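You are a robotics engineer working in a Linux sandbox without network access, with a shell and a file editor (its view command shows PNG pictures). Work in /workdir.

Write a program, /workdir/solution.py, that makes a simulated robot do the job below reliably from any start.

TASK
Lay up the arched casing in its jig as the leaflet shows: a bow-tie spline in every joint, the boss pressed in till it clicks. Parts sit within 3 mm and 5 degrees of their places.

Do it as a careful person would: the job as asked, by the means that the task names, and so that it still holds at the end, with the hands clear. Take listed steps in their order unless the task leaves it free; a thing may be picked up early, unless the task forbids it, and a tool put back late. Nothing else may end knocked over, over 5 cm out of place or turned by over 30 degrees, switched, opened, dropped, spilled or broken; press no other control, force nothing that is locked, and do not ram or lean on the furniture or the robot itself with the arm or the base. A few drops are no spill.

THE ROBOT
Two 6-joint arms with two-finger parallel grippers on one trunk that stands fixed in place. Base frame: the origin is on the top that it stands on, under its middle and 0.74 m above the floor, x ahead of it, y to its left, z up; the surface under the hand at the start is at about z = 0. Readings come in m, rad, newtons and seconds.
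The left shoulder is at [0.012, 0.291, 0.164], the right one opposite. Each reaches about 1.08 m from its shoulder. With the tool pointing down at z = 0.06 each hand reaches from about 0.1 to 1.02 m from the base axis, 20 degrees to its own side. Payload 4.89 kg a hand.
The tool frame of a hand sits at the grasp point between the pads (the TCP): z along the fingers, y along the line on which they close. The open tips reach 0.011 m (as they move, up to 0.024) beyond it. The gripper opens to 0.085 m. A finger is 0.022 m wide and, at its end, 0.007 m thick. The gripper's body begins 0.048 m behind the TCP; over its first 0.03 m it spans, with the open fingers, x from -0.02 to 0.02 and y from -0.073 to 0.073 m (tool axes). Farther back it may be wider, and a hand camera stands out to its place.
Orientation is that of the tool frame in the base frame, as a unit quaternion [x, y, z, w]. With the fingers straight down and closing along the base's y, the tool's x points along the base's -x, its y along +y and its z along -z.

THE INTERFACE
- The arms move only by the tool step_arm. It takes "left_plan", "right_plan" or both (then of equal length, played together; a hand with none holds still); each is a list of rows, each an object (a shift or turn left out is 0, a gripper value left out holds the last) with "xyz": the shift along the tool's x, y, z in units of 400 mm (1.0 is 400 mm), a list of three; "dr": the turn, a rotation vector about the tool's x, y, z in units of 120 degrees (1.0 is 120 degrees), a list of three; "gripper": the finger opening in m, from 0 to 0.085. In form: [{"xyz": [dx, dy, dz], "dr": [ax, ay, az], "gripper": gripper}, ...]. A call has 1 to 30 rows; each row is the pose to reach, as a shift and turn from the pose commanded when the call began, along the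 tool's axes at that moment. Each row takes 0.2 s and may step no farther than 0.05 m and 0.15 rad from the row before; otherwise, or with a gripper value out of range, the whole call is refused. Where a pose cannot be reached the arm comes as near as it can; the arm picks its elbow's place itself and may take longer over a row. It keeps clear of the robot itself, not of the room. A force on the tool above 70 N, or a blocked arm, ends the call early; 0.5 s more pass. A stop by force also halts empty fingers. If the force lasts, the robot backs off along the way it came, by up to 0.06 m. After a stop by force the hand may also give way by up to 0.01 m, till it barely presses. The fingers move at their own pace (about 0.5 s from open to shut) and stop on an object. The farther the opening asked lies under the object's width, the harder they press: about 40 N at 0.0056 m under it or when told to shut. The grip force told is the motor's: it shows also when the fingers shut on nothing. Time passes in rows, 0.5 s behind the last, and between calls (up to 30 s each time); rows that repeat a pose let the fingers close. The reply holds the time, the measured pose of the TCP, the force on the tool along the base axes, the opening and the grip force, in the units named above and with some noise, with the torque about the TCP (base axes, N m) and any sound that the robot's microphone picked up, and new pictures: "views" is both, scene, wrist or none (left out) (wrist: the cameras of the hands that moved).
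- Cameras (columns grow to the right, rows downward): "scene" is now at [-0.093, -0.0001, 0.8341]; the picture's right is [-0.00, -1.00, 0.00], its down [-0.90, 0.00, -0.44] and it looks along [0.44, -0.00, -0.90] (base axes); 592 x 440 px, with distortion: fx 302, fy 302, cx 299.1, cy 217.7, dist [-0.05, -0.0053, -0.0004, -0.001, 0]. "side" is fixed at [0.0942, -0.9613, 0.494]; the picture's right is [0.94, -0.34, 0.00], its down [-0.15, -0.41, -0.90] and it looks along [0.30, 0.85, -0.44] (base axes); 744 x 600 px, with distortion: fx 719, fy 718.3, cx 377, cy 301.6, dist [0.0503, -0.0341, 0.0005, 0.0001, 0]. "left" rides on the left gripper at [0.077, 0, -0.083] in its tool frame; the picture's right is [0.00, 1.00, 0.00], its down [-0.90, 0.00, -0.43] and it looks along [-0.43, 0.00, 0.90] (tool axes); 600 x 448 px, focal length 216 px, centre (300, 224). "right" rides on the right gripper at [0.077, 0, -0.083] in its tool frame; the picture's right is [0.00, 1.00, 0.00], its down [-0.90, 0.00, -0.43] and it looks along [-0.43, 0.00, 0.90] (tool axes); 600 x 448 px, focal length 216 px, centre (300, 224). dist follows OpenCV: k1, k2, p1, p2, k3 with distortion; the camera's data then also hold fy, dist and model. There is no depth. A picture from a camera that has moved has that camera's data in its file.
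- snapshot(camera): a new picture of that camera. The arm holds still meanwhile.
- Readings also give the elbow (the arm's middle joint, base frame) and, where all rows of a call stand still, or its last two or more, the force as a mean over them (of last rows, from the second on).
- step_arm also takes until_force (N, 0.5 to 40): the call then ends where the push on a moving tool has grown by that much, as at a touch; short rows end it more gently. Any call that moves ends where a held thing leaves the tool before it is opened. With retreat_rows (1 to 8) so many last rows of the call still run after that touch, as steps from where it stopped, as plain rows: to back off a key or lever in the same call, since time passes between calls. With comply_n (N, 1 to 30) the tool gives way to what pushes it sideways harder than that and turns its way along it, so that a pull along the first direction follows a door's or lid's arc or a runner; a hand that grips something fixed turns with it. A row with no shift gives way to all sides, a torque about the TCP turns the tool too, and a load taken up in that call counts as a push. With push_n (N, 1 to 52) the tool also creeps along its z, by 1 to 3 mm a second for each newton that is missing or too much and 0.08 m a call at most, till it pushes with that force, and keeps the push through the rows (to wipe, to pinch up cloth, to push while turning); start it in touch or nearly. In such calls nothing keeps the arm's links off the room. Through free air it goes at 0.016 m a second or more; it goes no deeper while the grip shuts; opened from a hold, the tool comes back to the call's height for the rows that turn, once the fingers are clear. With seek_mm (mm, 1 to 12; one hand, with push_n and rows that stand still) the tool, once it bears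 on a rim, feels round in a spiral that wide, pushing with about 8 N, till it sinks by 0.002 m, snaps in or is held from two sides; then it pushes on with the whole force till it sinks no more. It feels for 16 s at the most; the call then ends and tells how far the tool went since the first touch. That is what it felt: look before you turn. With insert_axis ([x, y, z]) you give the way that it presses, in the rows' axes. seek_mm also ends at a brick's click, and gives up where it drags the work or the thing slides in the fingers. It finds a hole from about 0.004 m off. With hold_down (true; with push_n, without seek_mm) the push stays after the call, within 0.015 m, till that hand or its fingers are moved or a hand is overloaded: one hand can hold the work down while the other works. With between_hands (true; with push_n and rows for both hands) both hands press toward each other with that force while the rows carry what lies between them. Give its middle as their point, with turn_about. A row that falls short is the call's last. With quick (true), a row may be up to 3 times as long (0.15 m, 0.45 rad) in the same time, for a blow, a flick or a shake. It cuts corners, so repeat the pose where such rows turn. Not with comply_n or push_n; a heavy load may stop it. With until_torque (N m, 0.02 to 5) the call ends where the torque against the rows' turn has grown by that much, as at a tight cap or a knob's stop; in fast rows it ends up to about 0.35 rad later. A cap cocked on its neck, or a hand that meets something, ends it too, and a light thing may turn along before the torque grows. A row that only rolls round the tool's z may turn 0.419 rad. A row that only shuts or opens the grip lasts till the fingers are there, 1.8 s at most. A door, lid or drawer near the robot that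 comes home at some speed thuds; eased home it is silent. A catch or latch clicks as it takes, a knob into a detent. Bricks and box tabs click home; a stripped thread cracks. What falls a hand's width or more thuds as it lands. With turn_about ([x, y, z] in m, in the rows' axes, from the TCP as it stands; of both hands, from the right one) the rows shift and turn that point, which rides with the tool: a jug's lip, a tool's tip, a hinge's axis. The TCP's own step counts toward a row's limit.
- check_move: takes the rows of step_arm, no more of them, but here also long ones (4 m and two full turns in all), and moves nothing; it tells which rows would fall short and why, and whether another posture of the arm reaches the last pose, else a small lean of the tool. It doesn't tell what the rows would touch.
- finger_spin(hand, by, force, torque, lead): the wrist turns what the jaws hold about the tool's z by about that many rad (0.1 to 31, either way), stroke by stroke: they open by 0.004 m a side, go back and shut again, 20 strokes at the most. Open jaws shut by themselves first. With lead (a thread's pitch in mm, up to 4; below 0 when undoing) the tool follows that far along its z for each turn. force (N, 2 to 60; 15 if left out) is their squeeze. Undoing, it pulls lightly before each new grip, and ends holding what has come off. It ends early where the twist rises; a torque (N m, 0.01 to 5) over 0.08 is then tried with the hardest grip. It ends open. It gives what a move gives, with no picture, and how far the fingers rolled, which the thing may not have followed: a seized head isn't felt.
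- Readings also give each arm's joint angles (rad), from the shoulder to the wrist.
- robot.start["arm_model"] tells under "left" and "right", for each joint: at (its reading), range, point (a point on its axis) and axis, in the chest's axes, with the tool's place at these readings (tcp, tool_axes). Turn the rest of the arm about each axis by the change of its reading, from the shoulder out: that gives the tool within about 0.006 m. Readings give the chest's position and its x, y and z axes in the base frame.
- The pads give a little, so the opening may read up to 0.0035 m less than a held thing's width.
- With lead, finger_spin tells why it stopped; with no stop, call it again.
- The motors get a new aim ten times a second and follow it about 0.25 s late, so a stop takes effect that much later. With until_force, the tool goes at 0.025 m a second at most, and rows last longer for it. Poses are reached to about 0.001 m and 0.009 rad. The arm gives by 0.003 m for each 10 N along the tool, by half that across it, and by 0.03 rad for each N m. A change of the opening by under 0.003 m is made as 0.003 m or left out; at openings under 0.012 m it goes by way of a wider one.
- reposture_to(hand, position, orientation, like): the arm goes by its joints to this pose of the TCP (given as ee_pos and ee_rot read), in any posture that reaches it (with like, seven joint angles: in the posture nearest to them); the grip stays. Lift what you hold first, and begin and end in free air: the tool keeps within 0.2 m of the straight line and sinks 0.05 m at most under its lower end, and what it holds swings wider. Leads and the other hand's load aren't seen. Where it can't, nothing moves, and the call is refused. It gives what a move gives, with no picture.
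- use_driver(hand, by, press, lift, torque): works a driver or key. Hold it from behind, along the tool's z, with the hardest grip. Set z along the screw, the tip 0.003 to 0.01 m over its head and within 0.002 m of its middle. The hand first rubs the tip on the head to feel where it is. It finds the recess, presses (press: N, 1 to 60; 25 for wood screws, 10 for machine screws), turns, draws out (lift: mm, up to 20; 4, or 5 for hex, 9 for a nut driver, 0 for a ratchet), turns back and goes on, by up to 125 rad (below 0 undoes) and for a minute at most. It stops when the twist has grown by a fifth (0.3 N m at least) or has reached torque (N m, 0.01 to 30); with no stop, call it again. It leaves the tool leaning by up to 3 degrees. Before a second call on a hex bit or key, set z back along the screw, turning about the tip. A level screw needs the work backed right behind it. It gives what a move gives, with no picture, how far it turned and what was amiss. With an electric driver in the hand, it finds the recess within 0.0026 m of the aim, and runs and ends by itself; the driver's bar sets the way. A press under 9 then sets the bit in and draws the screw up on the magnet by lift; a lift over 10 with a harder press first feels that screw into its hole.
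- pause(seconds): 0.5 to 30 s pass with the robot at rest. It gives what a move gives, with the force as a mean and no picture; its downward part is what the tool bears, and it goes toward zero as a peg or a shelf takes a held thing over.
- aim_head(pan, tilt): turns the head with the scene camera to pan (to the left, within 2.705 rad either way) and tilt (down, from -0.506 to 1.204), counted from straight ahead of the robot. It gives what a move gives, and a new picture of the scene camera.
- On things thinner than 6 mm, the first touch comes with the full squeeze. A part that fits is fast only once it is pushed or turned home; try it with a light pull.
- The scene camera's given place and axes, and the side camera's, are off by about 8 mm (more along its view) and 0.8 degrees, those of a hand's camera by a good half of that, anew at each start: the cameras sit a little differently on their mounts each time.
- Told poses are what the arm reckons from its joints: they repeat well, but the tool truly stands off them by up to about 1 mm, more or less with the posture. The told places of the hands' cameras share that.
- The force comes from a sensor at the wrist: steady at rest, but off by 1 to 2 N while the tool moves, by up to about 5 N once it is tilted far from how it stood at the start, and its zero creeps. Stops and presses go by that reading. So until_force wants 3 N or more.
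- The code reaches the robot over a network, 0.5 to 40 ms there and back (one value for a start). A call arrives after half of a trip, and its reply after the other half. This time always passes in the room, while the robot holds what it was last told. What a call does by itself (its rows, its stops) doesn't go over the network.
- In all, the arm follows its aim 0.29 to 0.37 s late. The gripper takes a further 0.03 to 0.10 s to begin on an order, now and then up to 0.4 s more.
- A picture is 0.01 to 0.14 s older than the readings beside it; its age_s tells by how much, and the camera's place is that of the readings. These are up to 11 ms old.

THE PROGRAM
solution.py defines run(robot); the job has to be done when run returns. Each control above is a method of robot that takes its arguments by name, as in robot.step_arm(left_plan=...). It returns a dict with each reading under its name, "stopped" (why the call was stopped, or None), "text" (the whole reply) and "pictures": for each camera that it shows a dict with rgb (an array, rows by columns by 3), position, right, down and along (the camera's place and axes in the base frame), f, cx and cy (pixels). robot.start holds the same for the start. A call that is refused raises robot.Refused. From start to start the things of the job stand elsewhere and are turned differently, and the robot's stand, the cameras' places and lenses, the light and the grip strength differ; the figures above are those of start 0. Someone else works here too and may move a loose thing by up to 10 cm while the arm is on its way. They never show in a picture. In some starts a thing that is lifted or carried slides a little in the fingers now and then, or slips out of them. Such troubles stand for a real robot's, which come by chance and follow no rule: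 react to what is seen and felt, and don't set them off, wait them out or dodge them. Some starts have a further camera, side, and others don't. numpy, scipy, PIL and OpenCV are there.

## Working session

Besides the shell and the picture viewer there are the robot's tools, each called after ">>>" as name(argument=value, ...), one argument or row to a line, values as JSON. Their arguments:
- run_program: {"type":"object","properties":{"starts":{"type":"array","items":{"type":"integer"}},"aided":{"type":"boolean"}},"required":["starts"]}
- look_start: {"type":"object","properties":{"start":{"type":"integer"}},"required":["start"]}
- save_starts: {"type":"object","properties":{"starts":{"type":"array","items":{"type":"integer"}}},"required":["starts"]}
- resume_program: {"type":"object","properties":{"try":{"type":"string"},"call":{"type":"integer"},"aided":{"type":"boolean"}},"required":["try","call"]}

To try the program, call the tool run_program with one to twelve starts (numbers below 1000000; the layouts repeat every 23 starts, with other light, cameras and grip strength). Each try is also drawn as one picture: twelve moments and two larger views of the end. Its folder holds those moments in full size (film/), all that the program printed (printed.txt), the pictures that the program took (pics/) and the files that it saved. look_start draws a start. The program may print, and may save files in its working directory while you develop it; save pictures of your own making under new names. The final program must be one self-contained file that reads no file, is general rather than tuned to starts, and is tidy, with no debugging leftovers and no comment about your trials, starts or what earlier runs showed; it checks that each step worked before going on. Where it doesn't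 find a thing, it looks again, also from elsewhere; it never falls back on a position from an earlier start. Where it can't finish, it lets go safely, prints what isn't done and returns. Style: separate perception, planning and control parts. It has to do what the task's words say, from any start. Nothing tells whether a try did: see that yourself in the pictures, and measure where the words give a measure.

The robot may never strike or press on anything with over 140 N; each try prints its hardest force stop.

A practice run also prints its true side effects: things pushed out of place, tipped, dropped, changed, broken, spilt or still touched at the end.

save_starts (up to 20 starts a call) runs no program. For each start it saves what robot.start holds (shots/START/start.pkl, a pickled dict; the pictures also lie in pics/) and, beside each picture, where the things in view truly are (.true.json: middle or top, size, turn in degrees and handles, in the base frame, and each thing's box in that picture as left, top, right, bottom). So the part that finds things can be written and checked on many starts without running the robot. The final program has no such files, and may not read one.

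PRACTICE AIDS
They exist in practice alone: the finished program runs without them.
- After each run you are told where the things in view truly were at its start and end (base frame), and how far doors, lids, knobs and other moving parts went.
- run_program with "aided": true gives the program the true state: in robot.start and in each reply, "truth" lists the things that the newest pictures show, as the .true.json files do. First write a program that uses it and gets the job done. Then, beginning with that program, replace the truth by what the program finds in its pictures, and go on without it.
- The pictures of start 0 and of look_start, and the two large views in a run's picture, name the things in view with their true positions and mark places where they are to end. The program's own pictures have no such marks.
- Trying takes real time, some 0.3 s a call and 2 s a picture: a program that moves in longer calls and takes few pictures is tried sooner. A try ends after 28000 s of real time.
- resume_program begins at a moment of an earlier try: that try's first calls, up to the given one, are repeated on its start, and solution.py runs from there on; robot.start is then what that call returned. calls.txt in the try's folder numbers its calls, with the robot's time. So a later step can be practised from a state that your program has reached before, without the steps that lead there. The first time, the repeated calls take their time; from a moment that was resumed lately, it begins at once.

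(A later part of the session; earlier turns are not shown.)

```bash
cd /workdir; cat > dev/lib1.py <<'E'
import numpy as np, pickle
from scipy.spatial.transform import Rotation as Rot
MIRROR=np.diag([1.,-1,1])
def down(yaw,tilt=0,roll=0):
    return Rot.from_euler('ZYX',[yaw,tilt,roll],degrees=True).as_matrix()@np.diag([-1.,1,-1])
BASE=np.array([0.06,-0.42,0.164]); L1,L2,OFF,D5,D6=0.425,0.392,0.134,0.1,0.242
def fk(h,q):
    q1,q2,q4,q5,q6,q7=q
    er=np.array([np.cos(q1),np.sin(q1),0]); el=np.array([-er[1],er[0],0]); ez=np.array([0,0,1.])
    phi=q2+q4-q5
    w=np.cos(phi)*er-np.sin(phi)*ez; n=np.sin(phi)*er+np.cos(phi)*ez
    c=BASE+OFF*el+L1*(np.sin(q2)*er+np.cos(q2)*ez)+L2*(np.sin(q2+q4)*er+np.cos(q2+q4)*ez)+D5*w
    z=-np.sin(q6)*n+np.cos(q6)*el
    y0=np.cross(z,-w); x=-w*np.cos(q7)+y0*np.sin(q7)
    R=np.stack([x,np.cross(z,x),z],1); p=c+D6*z
    return (p,R) if h=='right' else (MIRROR@p,MIRROR@R@MIRROR)
def ik(h,p,R):
    if h=='left': p,R=MIRROR@p,MIRROR@R@MIRROR
    z=R[:,2]; c=p-D6*z-BASE; r=np.hypot(*c[:2])
    if r<OFF: return None
    q1=np.arctan2(c[1],c[0])-np.arcsin(OFF/r)
    er=np.array([np.cos(q1),np.sin(q1),0]); el=np.array([-er[1],er[0],0]); ez=np.array([0,0,1.])
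    q6=np.arccos(z@el); phi=np.arctan2(-z@er,-z[2]); w=np.cos(phi)*er-np.sin(phi)*ez
    u=c-D5*w; a,b=u@er,u[2]; k=(a*a+b*b-L1*L1-L2*L2)/(2*L1*L2)
    if abs(k)>1: return None
    q4=np.arccos(k); q2=np.arctan2(a,b)-np.arctan2(L2*np.sin(q4),L1+L2*np.cos(q4))
    q7=np.arctan2(R[:,0]@np.cross(z,-w),R[:,0]@-w)
    return np.array([q1,q2,q4,q2+q4-phi,q6,q7])
class Bot:
    def __init__(s,robot):
        s.r=robot; s.last=robot.start; s.n=0; s.cmd={h:s.pose(h) for h in ('left','right')}
    def pose(s,h):
        return np.array(s.last[h+'_ee_pos']),Rot.from_quat(s.last[h+'_ee_rot']).as_matrix()
    def rows(s,h,poses,grip=None):
        p0,R0=s.cmd[h]
        rows=[{'xyz':list(R0.T@(p-p0)/0.4),'dr':list(Rot.from_matrix(R0.T@R).as_rotvec()/np.radians(120))} for p,R in poses]
        if grip is not None:
            for r in rows: r['gripper']=grip
        return rows
    def move(s,h,p,R,grip=None,step=0.045,hold=0,quiet=False,**kw):
        p=np.array(p,float); p0,R0=s.cmd[h]
        qa,qb=ik(h,p0,R0),ik(h,p,R)
        if qb is None or abs(qb[5])>3.0: print('skip',p); return None
        n=max(1,int(np.ceil(np.linalg.norm(p-p0)/step)),int(np.ceil(np.abs(qa-qb).max()/0.12)))
        while True:
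            poses=[(p0+(p-p0)*t,fk(h,qa+(qb-qa)*t)[1]) for t in np.arange(1,n+1)/n]
            Rs=[R0]+[r for _,r in poses]
            if max(Rot.from_matrix(a.T@b).magnitude() for a,b in zip(Rs,Rs[1:]))<0.148: break
            n+=1
        poses+=[poses[-1]]*hold
        for i in range(0,len(poses),20):
            ch=poses[i:i+20]
            s.last=s.r.step_arm(**{h+'_plan':s.rows(h,ch,grip)},**kw)
            s.cmd[h]=ch[-1]
            if s.last['stopped'] or np.linalg.norm(s.pose(h)[0]-ch[-1][0])>0.004:
                s.cmd[h]=s.pose(h); print('SHORT',s.last['stopped'],[l for l in s.last['text'].split('\n') if not l.startswith(('left_','right_','chest','head','clock'))]); break
        p1,R1=s.pose(h)
        if not quiet: print(h[0],p1.round(4),'err',((p1-p)*1000).round(1),np.degrees(Rot.from_matrix(R1@R.T).as_rotvec()).round(2),'F',s.last[h+'_ft_force'],'gap',s.last[h+'_finger_gap'],'t',s.last['clock'])
        return s.last
    def snap(s,cam,tag=''):
        r=s.r.snapshot(camera=cam)
        p=dict(r['pictures'][cam]); p['cam']=cam; p['tag']=tag; p['truth']=r.get('truth'); p['reading']={k:v for k,v in s.last.items() if k not in('pictures','truth','text')}
        pickle.dump(p,open(f'shot{s.n:03d}.pkl','wb')); s.n+=1
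        return r
    def look(s,h,target,dist,yaw,tilt,tag,off=25):
        R=down(yaw,tilt); a=np.radians(off)
        ray=R@np.array([-np.sin(a),0,np.cos(a)])
        p=np.array(target)-ray*dist-R@np.array([0.077,0,-0.083])
        if s.move(h,p,R,hold=2,quiet=True): s.snap(h,tag)
E
cd dev; python3 -c "
from lib1 import *
import glob
np.set_printoptions(precision=4,suppress=True,linewidth=200)
for f in sorted(glob.glob('../runs/005_start0/shot*.pkl'))[::6]:
    s=pickle.load(open(f,'rb')); h=s['cam']; r=s['reading']; q=np.delete(r[h+'_joint angles'],2)
    p,R=fk(h,q); R1=Rot.from_quat(r[h+'_ee_rot']).as_matrix()
    print(h,(p-r[h+'_ee_pos'])*1000,Rot.from_matrix(R@R1.T).magnitude().round(4),ik(h,np.array(r[h+'_ee_pos']),R1)-q, R1.T@(s['position']-r[h+'_ee_pos']), R1.T@s['along'])
"
cd ..; cat dev/lib1.py > solution.py; cat >> solution.py <<'E'
def run(robot):
    b=Bot(robot)
    b.move('left',[0.64,0.06,0.35],down(0))
    b.move('left',[0.45,0.45,0.35],down(0))
    b.move('right',[0.42,-0.46,0.1],down(0))
    for name,t,yaws in (('imp',[0.351,-0.441,0.02],(-114,-24,66,140)),('spl',[0.45,-0.45,0.02],(54,-36,-126)),('boss',[0.404,-0.53,0.015],(-90,0))):
        for yaw in yaws:
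            b.move('right',b.cmd['right'][0]*[1,1,0]+[0,0,0.08],b.cmd['right'][1],quiet=True)
            b.look('right',t,0.125,yaw,0,name,5)
            if abs(yaw)<100: b.look('right',t,0.095,yaw,-25,name,15)
    b.move('right',b.cmd['right'][0]*[1,1,0]+[0,0,0.1],b.cmd['right'][1],quiet=True)
    b.move('right',[0.42,-0.46,0.1],down(0))
    for g in (0.085,0.06,0.05,0.036,0.02,0.0):
        b.move('right',[0.33,-0.04,0.07],down(0),grip=g,hold=4,quiet=True)
        b.move('right',[0.33,-0.04,0.058],down(0),quiet=True)
        b.move('right',[0.33,-0.04,0.025],down(0),step=0.0017,until_force=4)
        b.snap('right','fingers')
    for xy in ([0.41,-0.04],[0.215,-0.195],[0.215,0.11],[0.33,-0.30]):
        b.move('right',b.cmd['right'][0]*[1,1,0]+[0,0,0.08],down(0),quiet=True)
        b.move('right',xy+[0.08],down(0),quiet=True)
        b.move('right',xy+[0.055],down(0),quiet=True)
        b.move('right',xy+[0.015],down(0),step=0.002,until_force=4)
    print(b.last['text'])
    b.move('right',[0.33,-0.3,0.1],down(0),grip=0.085)
    p=np.array([0.33,-0.1,0.1])
    b.move('right',p,down(0))
    b.move('right',p,down(0),hold=3)
    for d in ([.3,0,0],[.3,0,0],[.3,0,0],[-.3,0,0],[-.3,0,0],[0,.3,0],[0,.3,0],[0,-.3,0],[0,-1,0],[0,0,-3],[0,0,-3],[0,0,3]):
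        p=p+np.array(d)/1000; print(d,end=' '); b.move('right',p,down(0))
    b.move('right',[0.45,-0.3,0.2],down(0))
    # reach probes
    out=[]; rng=np.random.default_rng(0)
    for i in range(700):
        az=rng.uniform(-100,110) if i<500 else rng.uniform(110,150)
        yaw=az-25+rng.uniform(-150,150); tilt=rng.choice([0,0,15,30,45]); roll=rng.choice([0,0,0,15,-15]); g=rng.choice([0.085,0.06,0.035])
        R=down(yaw,tilt,roll); e=np.array([np.cos(np.radians(az)),np.sin(np.radians(az)),0])
        if i<500: pa=BASE*[1,1,0]+0.38*e+[0,0,0.02]; pb=BASE*[1,1,0]+0.08*e+[0,0,0.02]
        else:
            a=np.radians(rng.uniform(-100,70)); e=np.array([np.cos(a),np.sin(a),0]); yaw=60+rng.uniform(-150,150); R=down(yaw,tilt,roll)
            pa=0.2*e+[0,0,0.02]; pb=np.array([0,0,0.02])
        qa=ik('right',*b.cmd['right']); qb=ik('right',pa+[0,0,0.15],R)
        if qb is None or abs(qb[5])>2.9: continue
        poses=[fk('right',qa+(qb-qa)*t) for t in np.arange(1,7)/6]+[(pa,R),(pb,R)]
        try: t=robot.check_move(right_plan=b.rows('right',poses,float(g)))['text']
        except robot.Refused as ex: t='refused '+str(ex)
        out.append((pa,pb,R,g,t))
    pickle.dump(out,open('probe.pkl','wb'))
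E
```

```text
Traceback (most recent call last):
  File "<string>", line 8, in <module>
    print(h,(p-r[h+'_ee_pos'])*1000,Rot.from_matrix(R@R1.T).magnitude().round(4),ik(h,np.array(r[h+'_ee_pos']),R1)-q, R1.T@(s['position']-r[h+'_ee_pos']), R1.T@s['along'])
                                    ^^^^^^^^^^^^^^^^^^^^^^^^^^^^^^^^^^^^^^^^^
AttributeError: 'float' object has no attribute 'round'
```

>>> run_program(
  starts=[0],
  aided=true,
)

```text
start 0: the program ran to its end; ended at 139 s after 797 calls; force stops 0; side effects: none; picture: runs/006_start0/film.png
truly, at the start (base frame, m): tapered keystone middle [0.394, -0.335, 0.015], turned -139.0 degrees; reeded impost block middle [0.351, -0.441, 0.011], turned 156.0 degrees; reeded impost block middle [0.162, -0.324, 0.011], turned 111.0 degrees; curved casing segment middle [0.345, 0.271, 0.011], turned 92.0 degrees; curved casing segment middle [0.471, 0.465, 0.011], turned -11.0 degrees; curved casing segment middle [0.471, 0.294, 0.011], turned 173.0 degrees; curved casing segment middle [0.192, 0.336, 0.011], turned -93.0 degrees; bow-tie spline middle [0.143, -0.251, 0.012], turned 169.0 degrees; bow-tie spline middle [0.272, -0.307, 0.012], turned -74.0 degrees; bow-tie spline middle [0.476, -0.314, 0.012], turned -161.0 degrees; bow-tie spline middle [0.212, -0.44, 0.012], turned -169.0 degrees; bow-tie spline middle [0.45, -0.45, 0.012], turned 144.0 degrees; bow-tie spline middle [0.522, -0.493, 0.012], turned 175.0 degrees; round walnut boss middle [0.404, -0.53, 0.01], turned 137.0 degrees; leaflet middle [0.632, -0.045, 0.133], turned -89.0 degrees
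truly, at the end (base frame, m): tapered keystone middle [0.394, -0.335, 0.015], turned -139.0 degrees; reeded impost block middle [0.351, -0.441, 0.011], turned 156.0 degrees; reeded impost block middle [0.162, -0.324, 0.011], turned 111.0 degrees; curved casing segment middle [0.345, 0.271, 0.011], turned 92.0 degrees; curved casing segment middle [0.471, 0.465, 0.011], turned -11.0 degrees; curved casing segment middle [0.471, 0.294, 0.011], turned 173.0 degrees; curved casing segment middle [0.192, 0.336, 0.011], turned -93.0 degrees; bow-tie spline middle [0.143, -0.251, 0.012], turned 169.0 degrees; bow-tie spline middle [0.272, -0.307, 0.012], turned -74.0 degrees; bow-tie spline middle [0.476, -0.314, 0.012], turned -161.0 degrees; bow-tie spline middle [0.212, -0.44, 0.012], turned -169.0 degrees; bow-tie spline middle [0.505, -0.394, 0.012], turned 148.0 degrees; bow-tie spline middle [0.522, -0.493, 0.012], turned 175.0 degrees; round walnut boss middle [0.404, -0.53, 0.01], turned 137.0 degrees; leaflet middle [0.632, -0.045, 0.133], turned -89.0 degrees
0.3002, 0.0239]
right_ee_rot: [0.001, 1.0, 0.0, -0.002]
right_ft_force: [0.1, 1.1, 0.6]
right_wrist_torque: [-0.16, -0.01, 0.0]
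right_finger_gap: 0.0
right_gripper_force: 29.3
right_joint angles: [-0.052, -0.155, 0.0, 2.67, 2.512, 1.571, -0.051]
right_elbow: [-0.0049, -0.4099, 0.5839]
right joints allow a turn about the tool's z of: [2.967, -2.967]
chest position: [0.0, 0.0, 0.1638]
chest axes: [[1.0, 0.0, 0.0], [0.0, 1.0, 0.0], [0.0, 0.0, 1.0]]
head pan, tilt: [0.0, 1.11]
stopped in row 18 (right hand): the force on the tool changed by as much as was asked; the commanded pose now lies on the row's line, as far along as the tool got
r [ 0.3299 -0.3     0.1002] err [-0.1  0.   0.2] [ 0.   -0.23 -0.11] F [0.0, 0.8, -1.1] gap 0.0851 t 118.6
r [ 0.3293 -0.0993  0.0998] err [-0.7  0.7 -0.2] [-0.23 -0.11 -0.11] F [0.4, 1.4, -0.8] gap 0.0851 t 120.2
r [ 0.3293 -0.0995  0.0997] err [-0.7  0.5 -0.3] [ 0.   -0.11 -0.11] F [0.4, 0.9, -0.5] gap 0.0851 t 121.6
[0.3, 0, 0] r [ 0.3293 -0.0995  0.0997] err [-1.   0.5 -0.3] [ 0.   -0.11 -0.11] F [0.3, 0.7, -0.5] gap 0.0851 t 122.5
[0.3, 0, 0] r [ 0.3303 -0.0994  0.0998] err [-0.3  0.6 -0.2] [ 0.   -0.11 -0.11] F [-0.1, 0.3, -1.3] gap 0.0851 t 123.3
[0.3, 0, 0] r [ 0.3303 -0.0994  0.0998] err [-0.6  0.6 -0.2] [ 0.   -0.11 -0.11] F [-0.2, 0.4, -1.2] gap 0.0851 t 124.1
[-0.3, 0, 0] r [ 0.3303 -0.0994  0.0998] err [-0.3  0.6 -0.2] [ 0.   -0.11 -0.11] F [-0.2, 0.6, -1.2] gap 0.0851 t 124.9
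[-0.3, 0, 0] r [ 0.3303 -0.0994  0.0998] err [-0.   0.6 -0.2] [ 0.   -0.11 -0.11] F [-0.1, 0.6, -1.5] gap 0.0851 t 125.7
[0, 0.3, 0] r [ 0.3303 -0.0994  0.0998] err [-0.   0.3 -0.2] [ 0.   -0.11 -0.11] F [-0.1, 0.5, -1.2] gap 0.0851 t 126.5
[0, 0.3, 0] r [ 0.3303 -0.0994  0.0998] err [-0.   0.  -0.2] [ 0.   -0.11 -0.11] F [0.1, 0.5, -1.2] gap 0.0851 t 127.3
[0, -0.3, 0] r [ 0.3303 -0.0994  0.0998] err [-0.   0.3 -0.2] [ 0.   -0.11 -0.11] F [-0.1, 0.3, -1.2] gap 0.0851 t 128.1
[0, -1, 0] r [ 0.3292 -0.1007  0.0998] err [-1.1  0.  -0.2] [ 0.   -0.11 -0.11] F [0.2, 1.1, -0.4] gap 0.0851 t 128.9
[0, 0, -3] r [ 0.3293 -0.1005  0.0967] err [-1.   0.2 -0.3] [ 0.    0.   -0.11] F [0.2, 0.8, 0.3] gap 0.0851 t 129.7
[0, 0, -3] r [ 0.3303 -0.1003  0.0936] err [-0.   0.4 -0.4] [ 0.   -0.11 -0.11] F [0.2, 0.2, 0.1] gap 0.0851 t 130.5
[0, 0, 3] r [ 0.3298 -0.1004  0.097 ] err [-0.5  0.3  0. ] [ 0.   -0.11 -0.11] F [-0.5, 0.7, -0.8] gap 0.0851 t 131.4
r [ 0.4493 -0.2997  0.2006] err [-0.7  0.3  0.6] [ 0.23  0.   -0.11] F [0.2, 1.2, -1.3] gap 0.0851 t 133.2
```

```bash
cd /workdir/runs/006_start0; grep -v "^left_\|^right_\|^chest\|^head" printed.txt | head -32 | cut -c1-150; cd /workdir/dev; python3 -c "
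from lib1 import *
import glob,cv2,re,collections
np.set_printoptions(precision=4,suppress=True,linewidth=200)
for f in sorted(glob.glob('../runs/005_start0/shot*.pkl'))[::13]:
    s=pickle.load(open(f,'rb')); h=s['cam']; r=s['reading']; q=np.delete(r[h+'_joint angles'],2)
    p,R=fk(h,q); R1=Rot.from_quat(r[h+'_ee_rot']).as_matrix()
    print(h,(p-r[h+'_ee_pos'])*1000,round(Rot.from_matrix(R@R1.T).magnitude(),4), R1.T@(s['position']-r[h+'_ee_pos']), R1.T@s['along'])
S=[pickle.load(open(f,'rb')) for f in sorted(glob.glob('../runs/006_start0/shot*.pkl'))]
def crop(s,t,w):
    d=np.array(t)-s['position']; z=d@s['along']; u=s['cx']+s['f']*d@s['right']/z; v=s['cy']+s['f']*d@s['down']/z
    k=380/(w*s['f']/z)
    M=np.array([[-k,0,190+k*u],[0,-k,190+k*v]])
    return cv2.warpAffine(s['rgb'][:,:,::-1],M,(380,380),flags=cv2.INTER_CUBIC)
T={'imp':([0.351,-0.441,0.02],0.095),'spl':([0.45,-0.45,0.015],0.06),'boss':([0.404,-0.53,0.012],0.05)}
ims=[crop(s,*T[s['tag']]) for s in S if s['tag'] in T]
ims+= [np.zeros_like(ims[0])]*(-len(ims)%5)
cv2.imwrite('/workdir/view/a.png',np.vstack([np.hstack(ims[i:i+5]) for i in range(0,len(ims),5)]))
P=pickle.load(open('../runs/006_start0/probe.pkl','rb'))
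print(len(P))
for k,v in collections.Counter(re.sub(r'[-0-9.]+','#',re.sub(r'row [0-9, ]+ \(','(',p[4])) for p in P).most_common(): print(v,k)
"
```

```text
l [0.6398 0.0595 0.3501] err [-0.2 -0.5  0.1] [ 0.   -0.11  0.  ] F [-0.5, -0.8, -0.3] gap 0.0851 t 1.3
l [0.4491 0.4498 0.3497] err [-0.9 -0.2 -0.3] [-0.11 -0.11  0.  ] F [-0.5, -0.7, 0.2] gap 0.0851 t 4.0
r [ 0.4195 -0.4595  0.1004] err [-0.5  0.5  0.4] [0.11 0.   0.11] F [0.5, 0.6, -0.4] gap 0.0851 t 6.0
SHORT None ["right hand out of reach, approached as far as the arm can: row 7 (row 7: the arm would meet the robot's body; short by 0.004 m and 0.07 r
r [ 0.4197 -0.4599  0.1   ] err [-0.3  0.1  0. ] [-0.34 -0.23 -0.11] F [0.3, -0.2, -0.3] gap 0.0851 t 61.0
SHORT stopped in row 17 (right hand): the force on the tool changed by as much as was asked; the commanded pose now lies on the row's line, as far alo
r [ 0.3307 -0.0396  0.0348] err [0.7 0.4 9.8] [-0.11  0.34 -0.11] F [-0.5, 0.4, 0.6] gap 0.0851 t 69.0
SHORT stopped in row 11 (right hand): the force on the tool changed by as much as was asked; the commanded pose now lies on the row's line, as far alo
r [ 0.3291 -0.0406  0.043 ] err [-0.9 -0.6 18. ] [ 0.   -0.23 -0.11] F [0.5, -0.5, 0.1] gap 0.0605 t 74.2
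SHORT stopped in row 10 (right hand): the force on the tool changed by as much as was asked; the commanded pose now lies on the row's line, as far alo
r [ 0.3304 -0.0402  0.0451] err [ 0.4 -0.2 20.1] [ 0.   -0.23 -0.11] F [-0.4, 0.6, 0.2] gap 0.0504 t 79.2
SHORT stopped in row 9 (right hand): the force on the tool changed by as much as was asked; the commanded pose now lies on the row's line, as far alon
r [ 0.3308 -0.0395  0.0469] err [ 0.8  0.5 21.9] [0.   0.34 0.34] F [0.0, 0.7, 0.9] gap 0.0364 t 84.0
SHORT stopped in row 8 (right hand): the force on the tool changed by as much as was asked; the commanded pose now lies on the row's line, as far alon
r [ 0.3294 -0.0398  0.0483] err [-0.6  0.2 23.3] [ 0.   -0.23 -0.11] F [-0.5, 0.1, 0.6] gap 0.0203 t 88.6
SHORT stopped in row 9 (right hand): the force on the tool changed by as much as was asked; the commanded pose now lies on the row's line, as far alon
r [ 0.3302 -0.0409  0.0479] err [ 0.2 -0.9 22.9] [ 0.   -0.11 -0.11] F [0.3, 0.7, 0.2] gap 0.0 t 93.3
SHORT stopped in row 9 (right hand): the force on the tool changed by as much as was asked; the commanded pose now lies on the row's line, as far alon
r [ 0.4099 -0.039   0.042 ] err [-0.1  1.  27. ] [ 0.    0.34 -0.11] F [-0.6, 0.3, 0.0] gap 0.0 t 98.2
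SHORT stopped in row 5 (right hand): the force on the tool changed by as much as was asked; the commanded pose now lies on the row's line, as far alon
r [ 0.2157 -0.1962  0.048 ] err [ 0.7 -1.2 33. ] [ 0.   -0.11  0.46] F [-0.2, -0.4, -0.2] gap 0.0 t 103.5
SHORT stopped in row 6 (right hand): the force on the tool changed by as much as was asked; the commanded pose now lies on the row's line, as far alon
r [0.2156 0.1097 0.0481] err [ 0.6 -0.3 33.1] [ 0.   -0.11 -0.11] F [0.4, 0.8, 0.3] gap 0.0 t 109.0
SHORT stopped in row 18 (right hand): the force on the tool changed by as much as was asked; the commanded pose now lies on the row's line, as far alo
r [ 0.3302 -0.3002  0.0239] err [ 0.2 -0.2  8.9] [ 0.    0.23 -0.11] F [0.1, 1.1, 0.6] gap 0.0 t 117.2
clock: 117.2
right joints allow a turn about the tool's z of: [2.967, -2.967]
stopped in row 18 (right hand): the force on the tool changed by as much as was asked; the commanded pose now lies on the row's line, as far along as 
r [ 0.3299 -0.3     0.1002] err [-0.1  0.   0.2] [ 0.   -0.23 -0.11] F [0.0, 0.8, -1.1] gap 0.0851 t 118.6
r [ 0.3293 -0.0993  0.0998] err [-0.7  0.7 -0.2] [-0.23 -0.11 -0.11] F [0.4, 1.4, -0.8] gap 0.0851 t 120.2
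r [ 0.3293 -0.0995  0.0997] err [-0.7  0.5 -0.3] [ 0.   -0.11 -0.11] F [0.4, 0.9, -0.5] gap 0.0851 t 121.6
[0.3, 0, 0] r [ 0.3293 -0.0995  0.0997] err [-1.   0.5 -0.3] [ 0.   -0.11 -0.11] F [0.3, 0.7, -0.5] gap 0.0851 t 122.5
right [ 0.0237  0.0155 -0.3741] 0.0012 [ 0.0768  0.     -0.0835] [-0.4288  0.0003  0.9034]
right [-0.8353 -0.0517  0.0081] 0.0002 [ 0.0767  0.0004 -0.0836] [-0.4307 -0.0002  0.9025]
right [-0.1023  0.2163 -0.1546] 0.0017 [ 0.0767 -0.0003 -0.0835] [-0.4308 -0.0002  0.9024]
right [ 0.0995 -0.1598 -0.0264] 0.0004 [ 0.0767 -0.     -0.0834] [-0.4303  0.0007  0.9027]
left [ 0.2673 -0.0434  0.3867] 0.0017 [ 0.0769  0.0001 -0.0826] [-0.4309 -0.0002  0.9023]
left [ 0.1876 -0.1135 -0.0311] 0.0006 [ 0.0768  0.0001 -0.0828] [-0.4305 -0.0002  0.9025]
697
609 right hand would fall short: (row #: the arm would meet the robot's body; short by # m and # rad; no clear posture reaches the last pose from here)
59 right hand would fall short: (row #: joint # at its end (# is at the shoulder); short by # m and # rad; no clear posture reaches the last pose from here)
26 right hand would fall short: (row #: the arm would meet the other arm; short by # m and # rad; no clear posture reaches the last pose from here)
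3 right hand would fall short: (row #: the arm would meet the robot's body; short by # m and # rad; no clear posture reaches the last pose from here; it does with the tool turned by [#, #, #] rad about the base axes)
```

View /workdir/view/a.png

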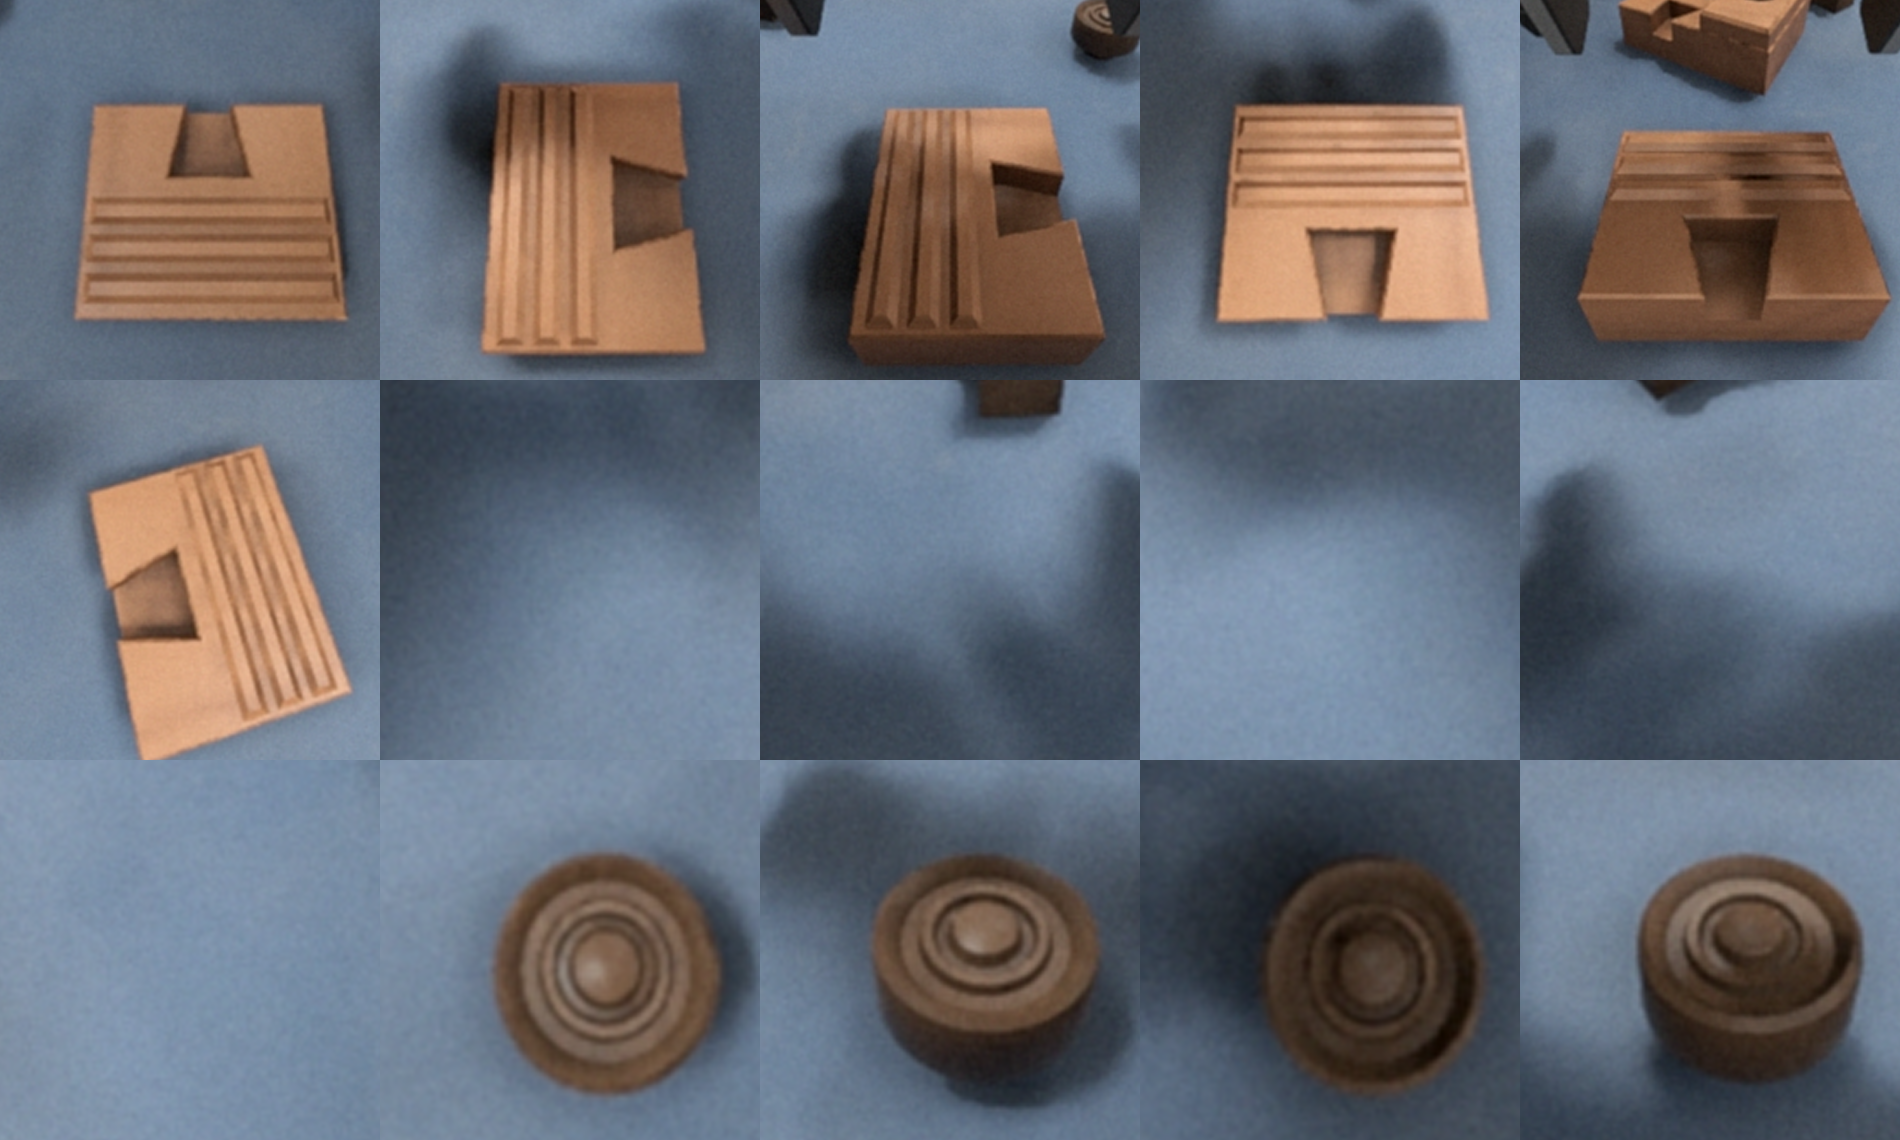

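```bash
cd /workdir/dev; cat > ortho.py <<'E'
import numpy as np,cv2,pickle,glob
def load(run): return [pickle.load(open(f,'rb')) for f in sorted(glob.glob(f'/workdir/runs/{run}*/shot*.pkl'))]
def proj(s,P):
    d=P-s['position']; z=d@s['along']; return np.stack([s['cx']+s['f']*(d@s['right'])/z,s['cy']+s['f']*(d@s['down'])/z],-1)
def ortho(s,c,yaw,z,w,h,k,grid=0.01):
    u,v=np.meshgrid((np.arange(int(w*k))-w*k/2)/k,(h*k/2-np.arange(int(h*k)))/k); a=np.radians(yaw)
    P=np.stack([c[0]+u*np.cos(a)-v*np.sin(a),c[1]+u*np.sin(a)+v*np.cos(a),u*0+z],-1)
    m=proj(s,P).astype(np.float32)
    im=cv2.remap(s['rgb'][:,:,::-1].copy(),m[...,0],m[...,1],cv2.INTER_CUBIC)
    return im
if __name__=='__main__':
    S=load('005'); S6=load('006')
    a=ortho(S[41],[0.33,-0.04],-90,0.024,0.46,0.34,2000)
    b=np.vstack([np.hstack([ortho(S[18],[0.394,-0.335],-139,0.02,0.085,0.085,4000),ortho(S6[0],[0.351,-0.441],156,0.02,0.085,0.085,4000)]),ortho(S[61],[0.345,0.271],92,0.02,0.17,0.085,4000)])
    cv2.imwrite('../view/a.png',np.hstack([a,b]))
E
python3 ortho.py
```

```text
(no output)
```

View /workdir/view/a.png

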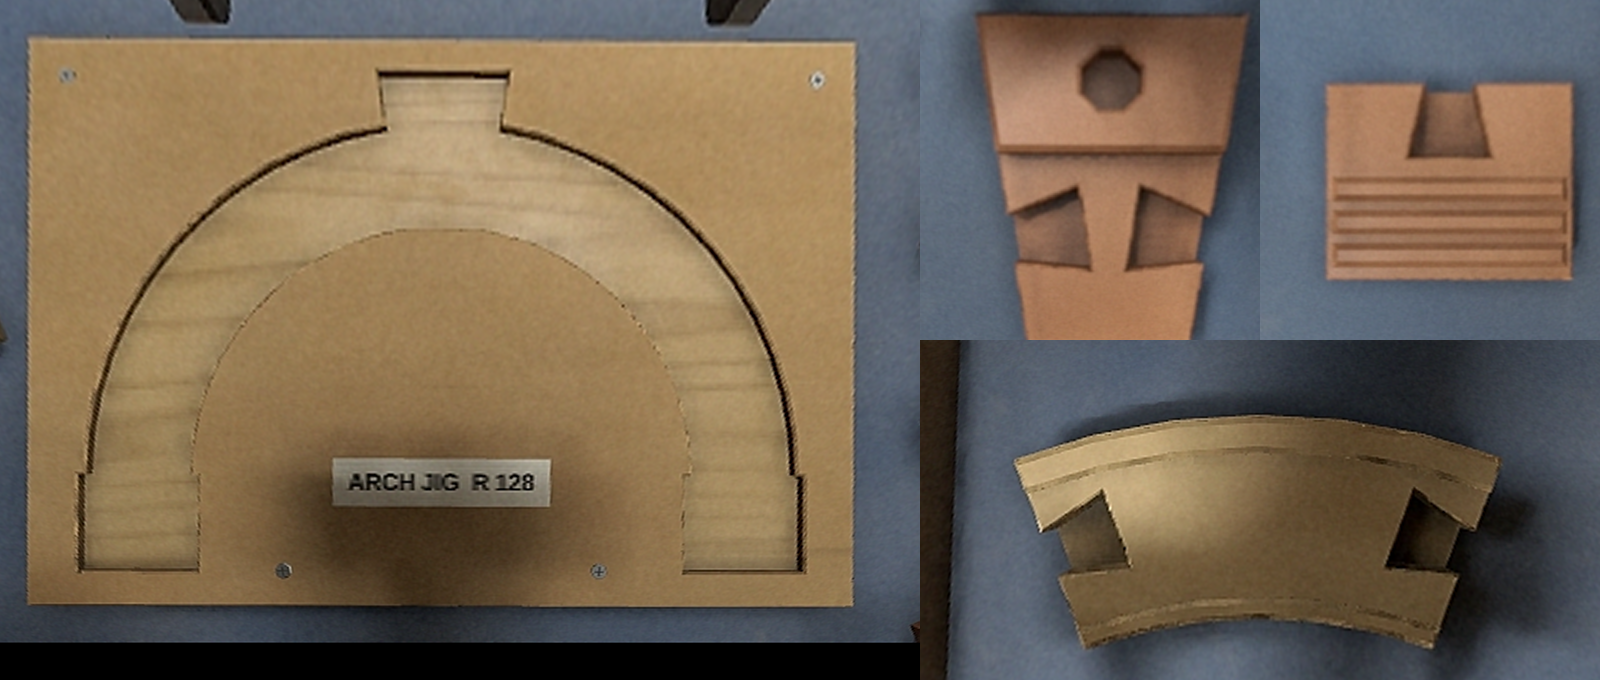

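```bash
cd /workdir/dev; cat > geo.py <<'E'
"""offline shape measurement"""
import numpy as np,cv2,pickle,glob
from scipy.spatial.transform import Rotation as Rot
from scipy.optimize import least_squares
from ortho import load
np.set_printoptions(precision=3,suppress=True,linewidth=200)
def rz(a): return np.array([[np.cos(a),-np.sin(a),0],[np.sin(a),np.cos(a),0],[0,0,1]])
class Cam:
    def __init__(s,p):
        s.R0=np.stack([p['right'],p['down'],p['along']],1); s.R0=Rot.from_matrix(s.R0).as_matrix(); s.t0=np.array(p['position']); s.f=p['f']; s.c=np.array([p['cx'],p['cy']]); s.h=p['cam']; s.tag=p['tag']
        s.rgb=p['rgb']; s.img=np.sqrt(p['rgb'].astype(np.float32)+10)*10; s.set(np.zeros(9))
        g=cv2.GaussianBlur(p['rgb'].max(2),(0,0),1.5); m=(g<48).astype(np.uint8); m[:250]=0
        s.mask=np.zeros((448,600),np.uint8); 
        for poly in ([(0,448),(0,325),(100,315),(150,285),(180,250),(235,250),(235,310),(200,375),(400,375),(365,310),(365,250),(420,250),(450,285),(500,315),(600,325),(600,448)],): cv2.fillPoly(s.mask,[np.array(poly)],1)
    def set(s,m,dt=0):
        s.R=s.R0@Rot.from_rotvec(m[3:6]).as_matrix(); s.t=s.t0+s.R0@m[:3]+dt; s.ff=s.f*(1+m[6]); s.cc=s.c+m[7:9]
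    def proj(s,P):
        d=(P-s.t)@s.R; return s.cc+s.ff*d[...,:2]/d[...,2:]
def hmap(prisms,k=4000):
    allp=np.vstack([p for p,z in prisms]); lo=allp.min(0)-0.002; n=((allp.max(0)+0.002-lo)*k).astype(int)
    H=np.full((n[1],n[0]),-1,np.float32)
    for p,z in prisms: cv2.fillPoly(H,[np.round((p-lo)*k*16).astype(np.int32)],float(z),shift=4)
    return cv2.erode(H,np.ones((3,3))),lo,k
def visible(P,eye,hm):
    H,lo,k=hm; d=eye-P; d/=np.linalg.norm(d,axis=1)[:,None]
    Q=P[:,None]+d[:,None]*np.arange(0.0008,0.05,0.0008)[:,None]
    ij=np.round((Q[...,:2]-lo)*k).astype(int); i=np.clip(ij[...,0],0,H.shape[1]-1); j=np.clip(ij[...,1],0,H.shape[0]-1)
    return ~(Q[...,2]<H[j,i]-0.0002).any(1)
def rim(p,z,closed=True):
    P=np.c_[p,np.full(len(p),z)]; Q=np.roll(P,-1,0); E=np.stack([P,Q],1); return E if closed else E[:-1]
def search(c,uv,tn,L,sig):
    nr=np.stack([-tn[:,1],tn[:,0]],1); ss=np.arange(-L,L+.01,0.5); tt=np.arange(-2,2.1,1.0)
    m=(uv[:,None,None]+nr[:,None,None]*ss[None,:,None,None]+tn[:,None,None]*tt[None,None,:,None]).astype(np.float32)
    n=len(uv); pr=cv2.remap(c.img,m[...,0].reshape(n,-1),m[...,1].reshape(n,-1),cv2.INTER_CUBIC,borderMode=cv2.BORDER_REPLICATE).reshape(n,len(ss),len(tt),3).mean(2)
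    g=np.linalg.norm(pr[:,2:]-pr[:,:-2],axis=2); ss=ss[1:-1]
    pk=(g[:,1:-1]>=g[:,2:])&(g[:,1:-1]>g[:,:-2]); sc=np.where(pk,g[:,1:-1]*np.exp(-ss[1:-1]**2/2/sig**2),0)
    i=sc.argmax(1)+1; r=np.arange(n); a,b,cc=g[r,i-1],g[r,i],g[r,i+1]
    off=ss[i]+0.25*(a-cc)/np.minimum(a-2*b+cc,-1e-6)
    return uv+nr*off[:,None],nr,b*(sc.max(1)>0)
def match(c,E,pose,hm,L,sig,gap=2.5):
    R=rz(pose[2]); t=np.array([pose[0],pose[1],pose[3] if len(pose)>3 else 0]); W=E@R.T+t
    ok=((W-c.t)@c.R[:,2]>0.03).all(1)
    ln=np.linalg.norm(c.proj(W[:,1])-c.proj(W[:,0]),axis=1); n=np.where(ok,np.minimum(ln/4,150).astype(int),0)
    e=np.repeat(np.arange(len(E)),n); fr=np.concatenate([(np.arange(k)+1)/(k+1) for k in n])
    P=E[e,0]+(E[e,1]-E[e,0])*fr[:,None]; v=visible(P,R.T@(c.t-t),hm); uv=c.proj(P@R.T+t)
    v&=(uv[:,0]>6)&(uv[:,0]<594)&(uv[:,1]>6)&(uv[:,1]<442); e,fr,uv=e[v],fr[v],uv[v]
    v=c.mask[uv[:,1].astype(int),uv[:,0].astype(int)]==0; e,fr,uv=e[v],fr[v],uv[v]
    if len(e)==0: return None
    tn=c.proj(W[e,1])-c.proj(W[e,0]); tn/=np.linalg.norm(tn,axis=1)[:,None]
    d=uv[:,None]-uv[None]; nr=np.stack([-tn[:,1],tn[:,0]],1); dn=np.abs((d*nr[:,None]).sum(2)); dt=np.abs((d*tn[:,None]).sum(2))
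    v=~((dt<3)&(dn<gap)&(dn>0.6)).any(1); e,fr,uv,tn=e[v],fr[v],uv[v],tn[v]
    if len(e)==0: return None
    q,nr,g=search(c,uv,tn,L,sig); v=g>2.5
    return e[v],fr[v],q[v],nr[v]
def resid(c,E,pose,m):
    e,fr,q,nr=m; P=E[e,0]+(E[e,1]-E[e,0])*fr[:,None]
    return ((c.proj(P@rz(pose[2]).T+[pose[0],pose[1],pose[3] if len(pose)>3 else 0])-q)*nr).sum(1)
def arc(r,a,b,n): t=np.linspace(a,b,n+1); return r*np.c_[np.cos(t),np.sin(t)]
def mirror(p): return (p*[-1,1])[::-1]
def draw(c,E,pose,m,k=3):
    im=cv2.resize(c.rgb[:,:,::-1],None,fx=k,fy=k,interpolation=cv2.INTER_CUBIC)
    e,fr,q,nr=m; r=resid(c,E,pose,m)
    for a,n,x in zip(q,nr,r):
        p=(a+n*x+0.5)*k-0.5; cv2.circle(im,tuple(np.round(p*16).astype(int)),16,(0,255,0) if abs(x)<0.5 else (0,0,255),-1,cv2.LINE_AA,4)
    return im
E
cat > fitjig.py <<'E'
from geo import *
import sys
S=load('005'); C=[Cam(s) for s in S if s['tag'].startswith('jig') and not (s['cam']=='right' and False)]
D=dict(W=.21,v0=-.068,v1=.22,ri=.127,ro=.179,ia=.1235,ib=.185,it=.0,iv=-.049,kt=.206,kw=.0335,kn=.029,kf=.1255,zf=.018)
names=list(D)
def model(d):
    a=np.arccos(d['kn']/d['ro']); b=np.arcsin(d['kf']/d['ri'])
    half=np.vstack([arc(d['ri'],b,0,16),[[d['ia'],d['it']],[d['ia'],d['iv']],[d['ib'],d['iv']],[d['ib'],d['it']]],arc(d['ro'],0,a,16),[[d['kw'],d['kt']]]])
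    rec=np.vstack([half,mirror(half)]); pl=np.array([[-d['W'],d['v0']],[d['W'],d['v0']],[d['W'],d['v1']],[-d['W'],d['v1']]])
    return np.vstack([rim(pl,.024),rim(pl,0),rim(rec,.024),rim(rec,d['zf'])]),[(pl,.024),(rec,d['zf'])]
def unpack(x):
    d=dict(zip(names,x[24:24+len(names)]/1000)); m={'right':np.r_[x[:6]/1000,x[18]/1000,x[19:21]],'left':np.r_[x[6:12]/1000,x[21]/1000,x[22:24]]}
    return m,{'right':x[12:15]/1000,'left':x[15:18]/1000},d,x[24+len(names):].reshape(-1,3)/1000
x=np.r_[np.zeros(12),[263,-31,-1573]*2,np.zeros(6),np.array(list(D.values()))*1000,np.zeros(3*len(C))]
x0=x.copy(); pri=np.r_[np.full(12,.1),np.full(6,.001),[.5,3,3]*2,np.full(len(names),.1),np.full(3*len(C),20)]
for it,(L,sig) in enumerate([(10,6),(8,4),(6,3),(4,2),(3,1.2),(3,1.2),(3,1.2)]):
    m,po,d,dt=unpack(x); E,pr=model(d); hm=hmap(pr,2000)
    for c,t in zip(C,dt): c.set(m[c.h],t)
    M=[match(c,E,po[c.h],hm,L,sig) for c in C]
    if it==5: pri[24+len(names):]=3
    def f(x):
        m,po,d,dt=unpack(x); E,_=model(d); out=[]
        for c,mm,t in zip(C,M,dt): c.set(m[c.h],t); out.append(resid(c,E,po[c.h],mm))
        return np.concatenate(out)
    for k in range(1):
        r=f(x); J=np.stack([(f(x+np.eye(len(x))[i]*.01)-r)/.01 for i in range(len(x))],1); dx=np.zeros(len(x))
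        for _ in range(10):
            w=1/(1+((r+J@dx)/(sig/4))**2); A=J.T@(J*w[:,None])+np.diag(pri**2); dx=-np.linalg.solve(A,J.T@(w*r)+pri**2*(x-x0))
        x+=dx
    r=f(x); print(len(r),np.median(abs(r)).round(3),x[:24])
print({k:round(v*1000,2) for k,v in unpack(x)[2].items()}); print(unpack(x)[3].std(0)*1000)
pickle.dump(unpack(x),open('jigfit.pkl','wb'))
m,po,d,dt=unpack(x); E,_=model(d)
cv2.imwrite('../view/a.png',draw(C[9],E,po['right'],M[9],2))
E
time python3 fitjig.py
```

```text
14106 0.571 [    3.625     1.997    -0.233     2.793     0.102     1.242     0.905    -2.291    -5.189     2.705    -3.513    -3.774   257.388   -29.884 -1571.097   257.753   -30.146 -1571.835     4.993
    -0.425    -1.135    -6.989    -0.815    -0.464]
11502 0.253 [    4.567     2.787     1.917     2.625    -1.915     2.114     1.19     -3.184    -6.264     1.831    -2.969    -4.595   256.382   -29.993 -1570.445   256.634   -30.232 -1570.913     0.816
    -0.445    -0.081    -2.41     -0.566    -0.193]
19511 0.309 [    4.588     3.125     2.042     3.592    -2.248     2.273     1.359    -3.328    -6.242     2.273    -3.196    -4.547   256.393   -29.94  -1570.574   256.593   -30.164 -1571.092     0.185
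    -0.57     -0.034    -3.049    -0.494    -0.499]
21158 0.254 [    4.517     3.176     1.814     2.993    -2.042     2.258     1.276    -3.299    -6.403     2.035    -2.785    -4.76    256.282   -29.903 -1570.443   256.455   -30.126 -1570.994     0.94
    -0.573     0.11     -2.244    -0.488    -0.42 ]
21822 0.204 [    4.45      3.125     1.844     2.675    -1.83      2.031     1.192    -3.253    -6.341     1.664    -2.558    -4.961   256.141   -29.862 -1570.129   256.328   -30.114 -1570.75      0.909
    -0.606     0.111    -2.154    -0.518    -0.311]
21628 0.157 [    4.476     3.17      1.763     2.859    -1.739     2.302     1.196    -3.261    -6.505     1.708    -2.364    -4.799   256.011   -29.803 -1570.377   256.22    -30.13  -1570.77      1.15
    -0.523     0.063    -1.391    -0.398    -0.353]
21937 0.146 [    4.401     3.169     1.758     2.766    -1.43      2.122     1.181    -3.258    -6.465     1.629    -2.323    -4.766   256.036   -29.819 -1570.072   256.217   -30.137 -1570.76      1.278
    -0.519     0.116    -1.297    -0.389    -0.323]
{'W': np.float64(210.0), 'v0': np.float64(-66.24), 'v1': np.float64(221.82), 'ri': np.float64(127.45), 'ro': np.float64(180.13), 'ia': np.float64(123.71), 'ib': np.float64(184.21), 'it': np.float64(0.42), 'iv': np.float64(-48.68), 'kt': np.float64(205.58), 'kw': np.float64(32.95), 'kn': np.float64(28.43), 'kf': np.float64(125.97), 'zf': np.float64(23.93)}
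[0.176 0.117 0.165]
real	0m16.053s
user	0m17.519s
sys	0m0.476s
```

```bash
cd /workdir/dev; sed -i "s/x0=x.copy(); pri=np.r_\[np.full(12,.1),np.full(6,.001),\[.5,3,3\]\*2,np.full(len(names),.1)/x[19:21]=x[22:24]=-.5; x0=x.copy(); pri=np.r_[np.full(12,.1),np.full(6,.001),[300,300,300]*2,np.full(len(names)-1,.1),300/" fitjig.py; sed -i "s/{k:round(v\*1000,2)/{k:round(float(v)*1000,2)/; s/r=f(x); print(len(r)/r=f(x)\nprint(len(r)/" fitjig.py; python3 fitjig.py
cat > avg.py <<'E'
from geo import *
m,po,d,dt=pickle.load(open('jigfit.pkl','rb'))
S=load('005'); C=[Cam(s) for s in S if s['tag'].startswith('jig')]
for c,t in zip(C,dt): c.set(m[c.h],t)
def orth(c,pose,ctr,z,w,h,k):
    u,v=np.meshgrid((np.arange(int(w*k))-w*k/2)/k+ctr[0],(h*k/2-np.arange(int(h*k)))/k+ctr[1])
    P=np.stack([u,v,u*0+z],-1)@rz(pose[2]).T+[pose[0],pose[1],0]; q=c.proj(P).astype(np.float32)
    return cv2.remap(c.rgb[:,:,::-1].copy(),q[...,0],q[...,1],cv2.INTER_CUBIC)
if __name__=='__main__':
    rows=[[orth(C[i],po[C[i].h],ctr,.024,.08,.07,5000) for i,ctr in r] for r in ([(9,(.154,-.022)),(10,(.154,-.022)),(27,(.154,-.022)),(28,(.154,-.022))],[(12,(0,.185)),(13,(0,.185)),(30,(0,.185)),(31,(0,.185))])]
    cv2.imwrite('../view/a.png',np.vstack([np.hstack(r) for r in rows]))
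E
python3 avg.py
```

```text
15037 0.223 [    4.545     2.4       2.522     3.238    -1.5       1.225     1.153    -3.375    -6.393     2.496    -2.488    -5.289   256.031   -30.025 -1569.302   256.28    -30.321 -1570.26     -0.
    -0.5      -0.5      -0.       -0.5      -0.5  ]
{'W': 209.74, 'v0': -66.19, 'v1': 221.49, 'ri': 127.22, 'ro': 180.36, 'ia': 122.65, 'ib': 185.1, 'it': 1.72, 'iv': -49.56, 'kt': 205.22, 'kw': 33.51, 'kn': 28.5, 'kf': 125.72, 'zf': 18.0}
[0.18  0.134 0.117]
```

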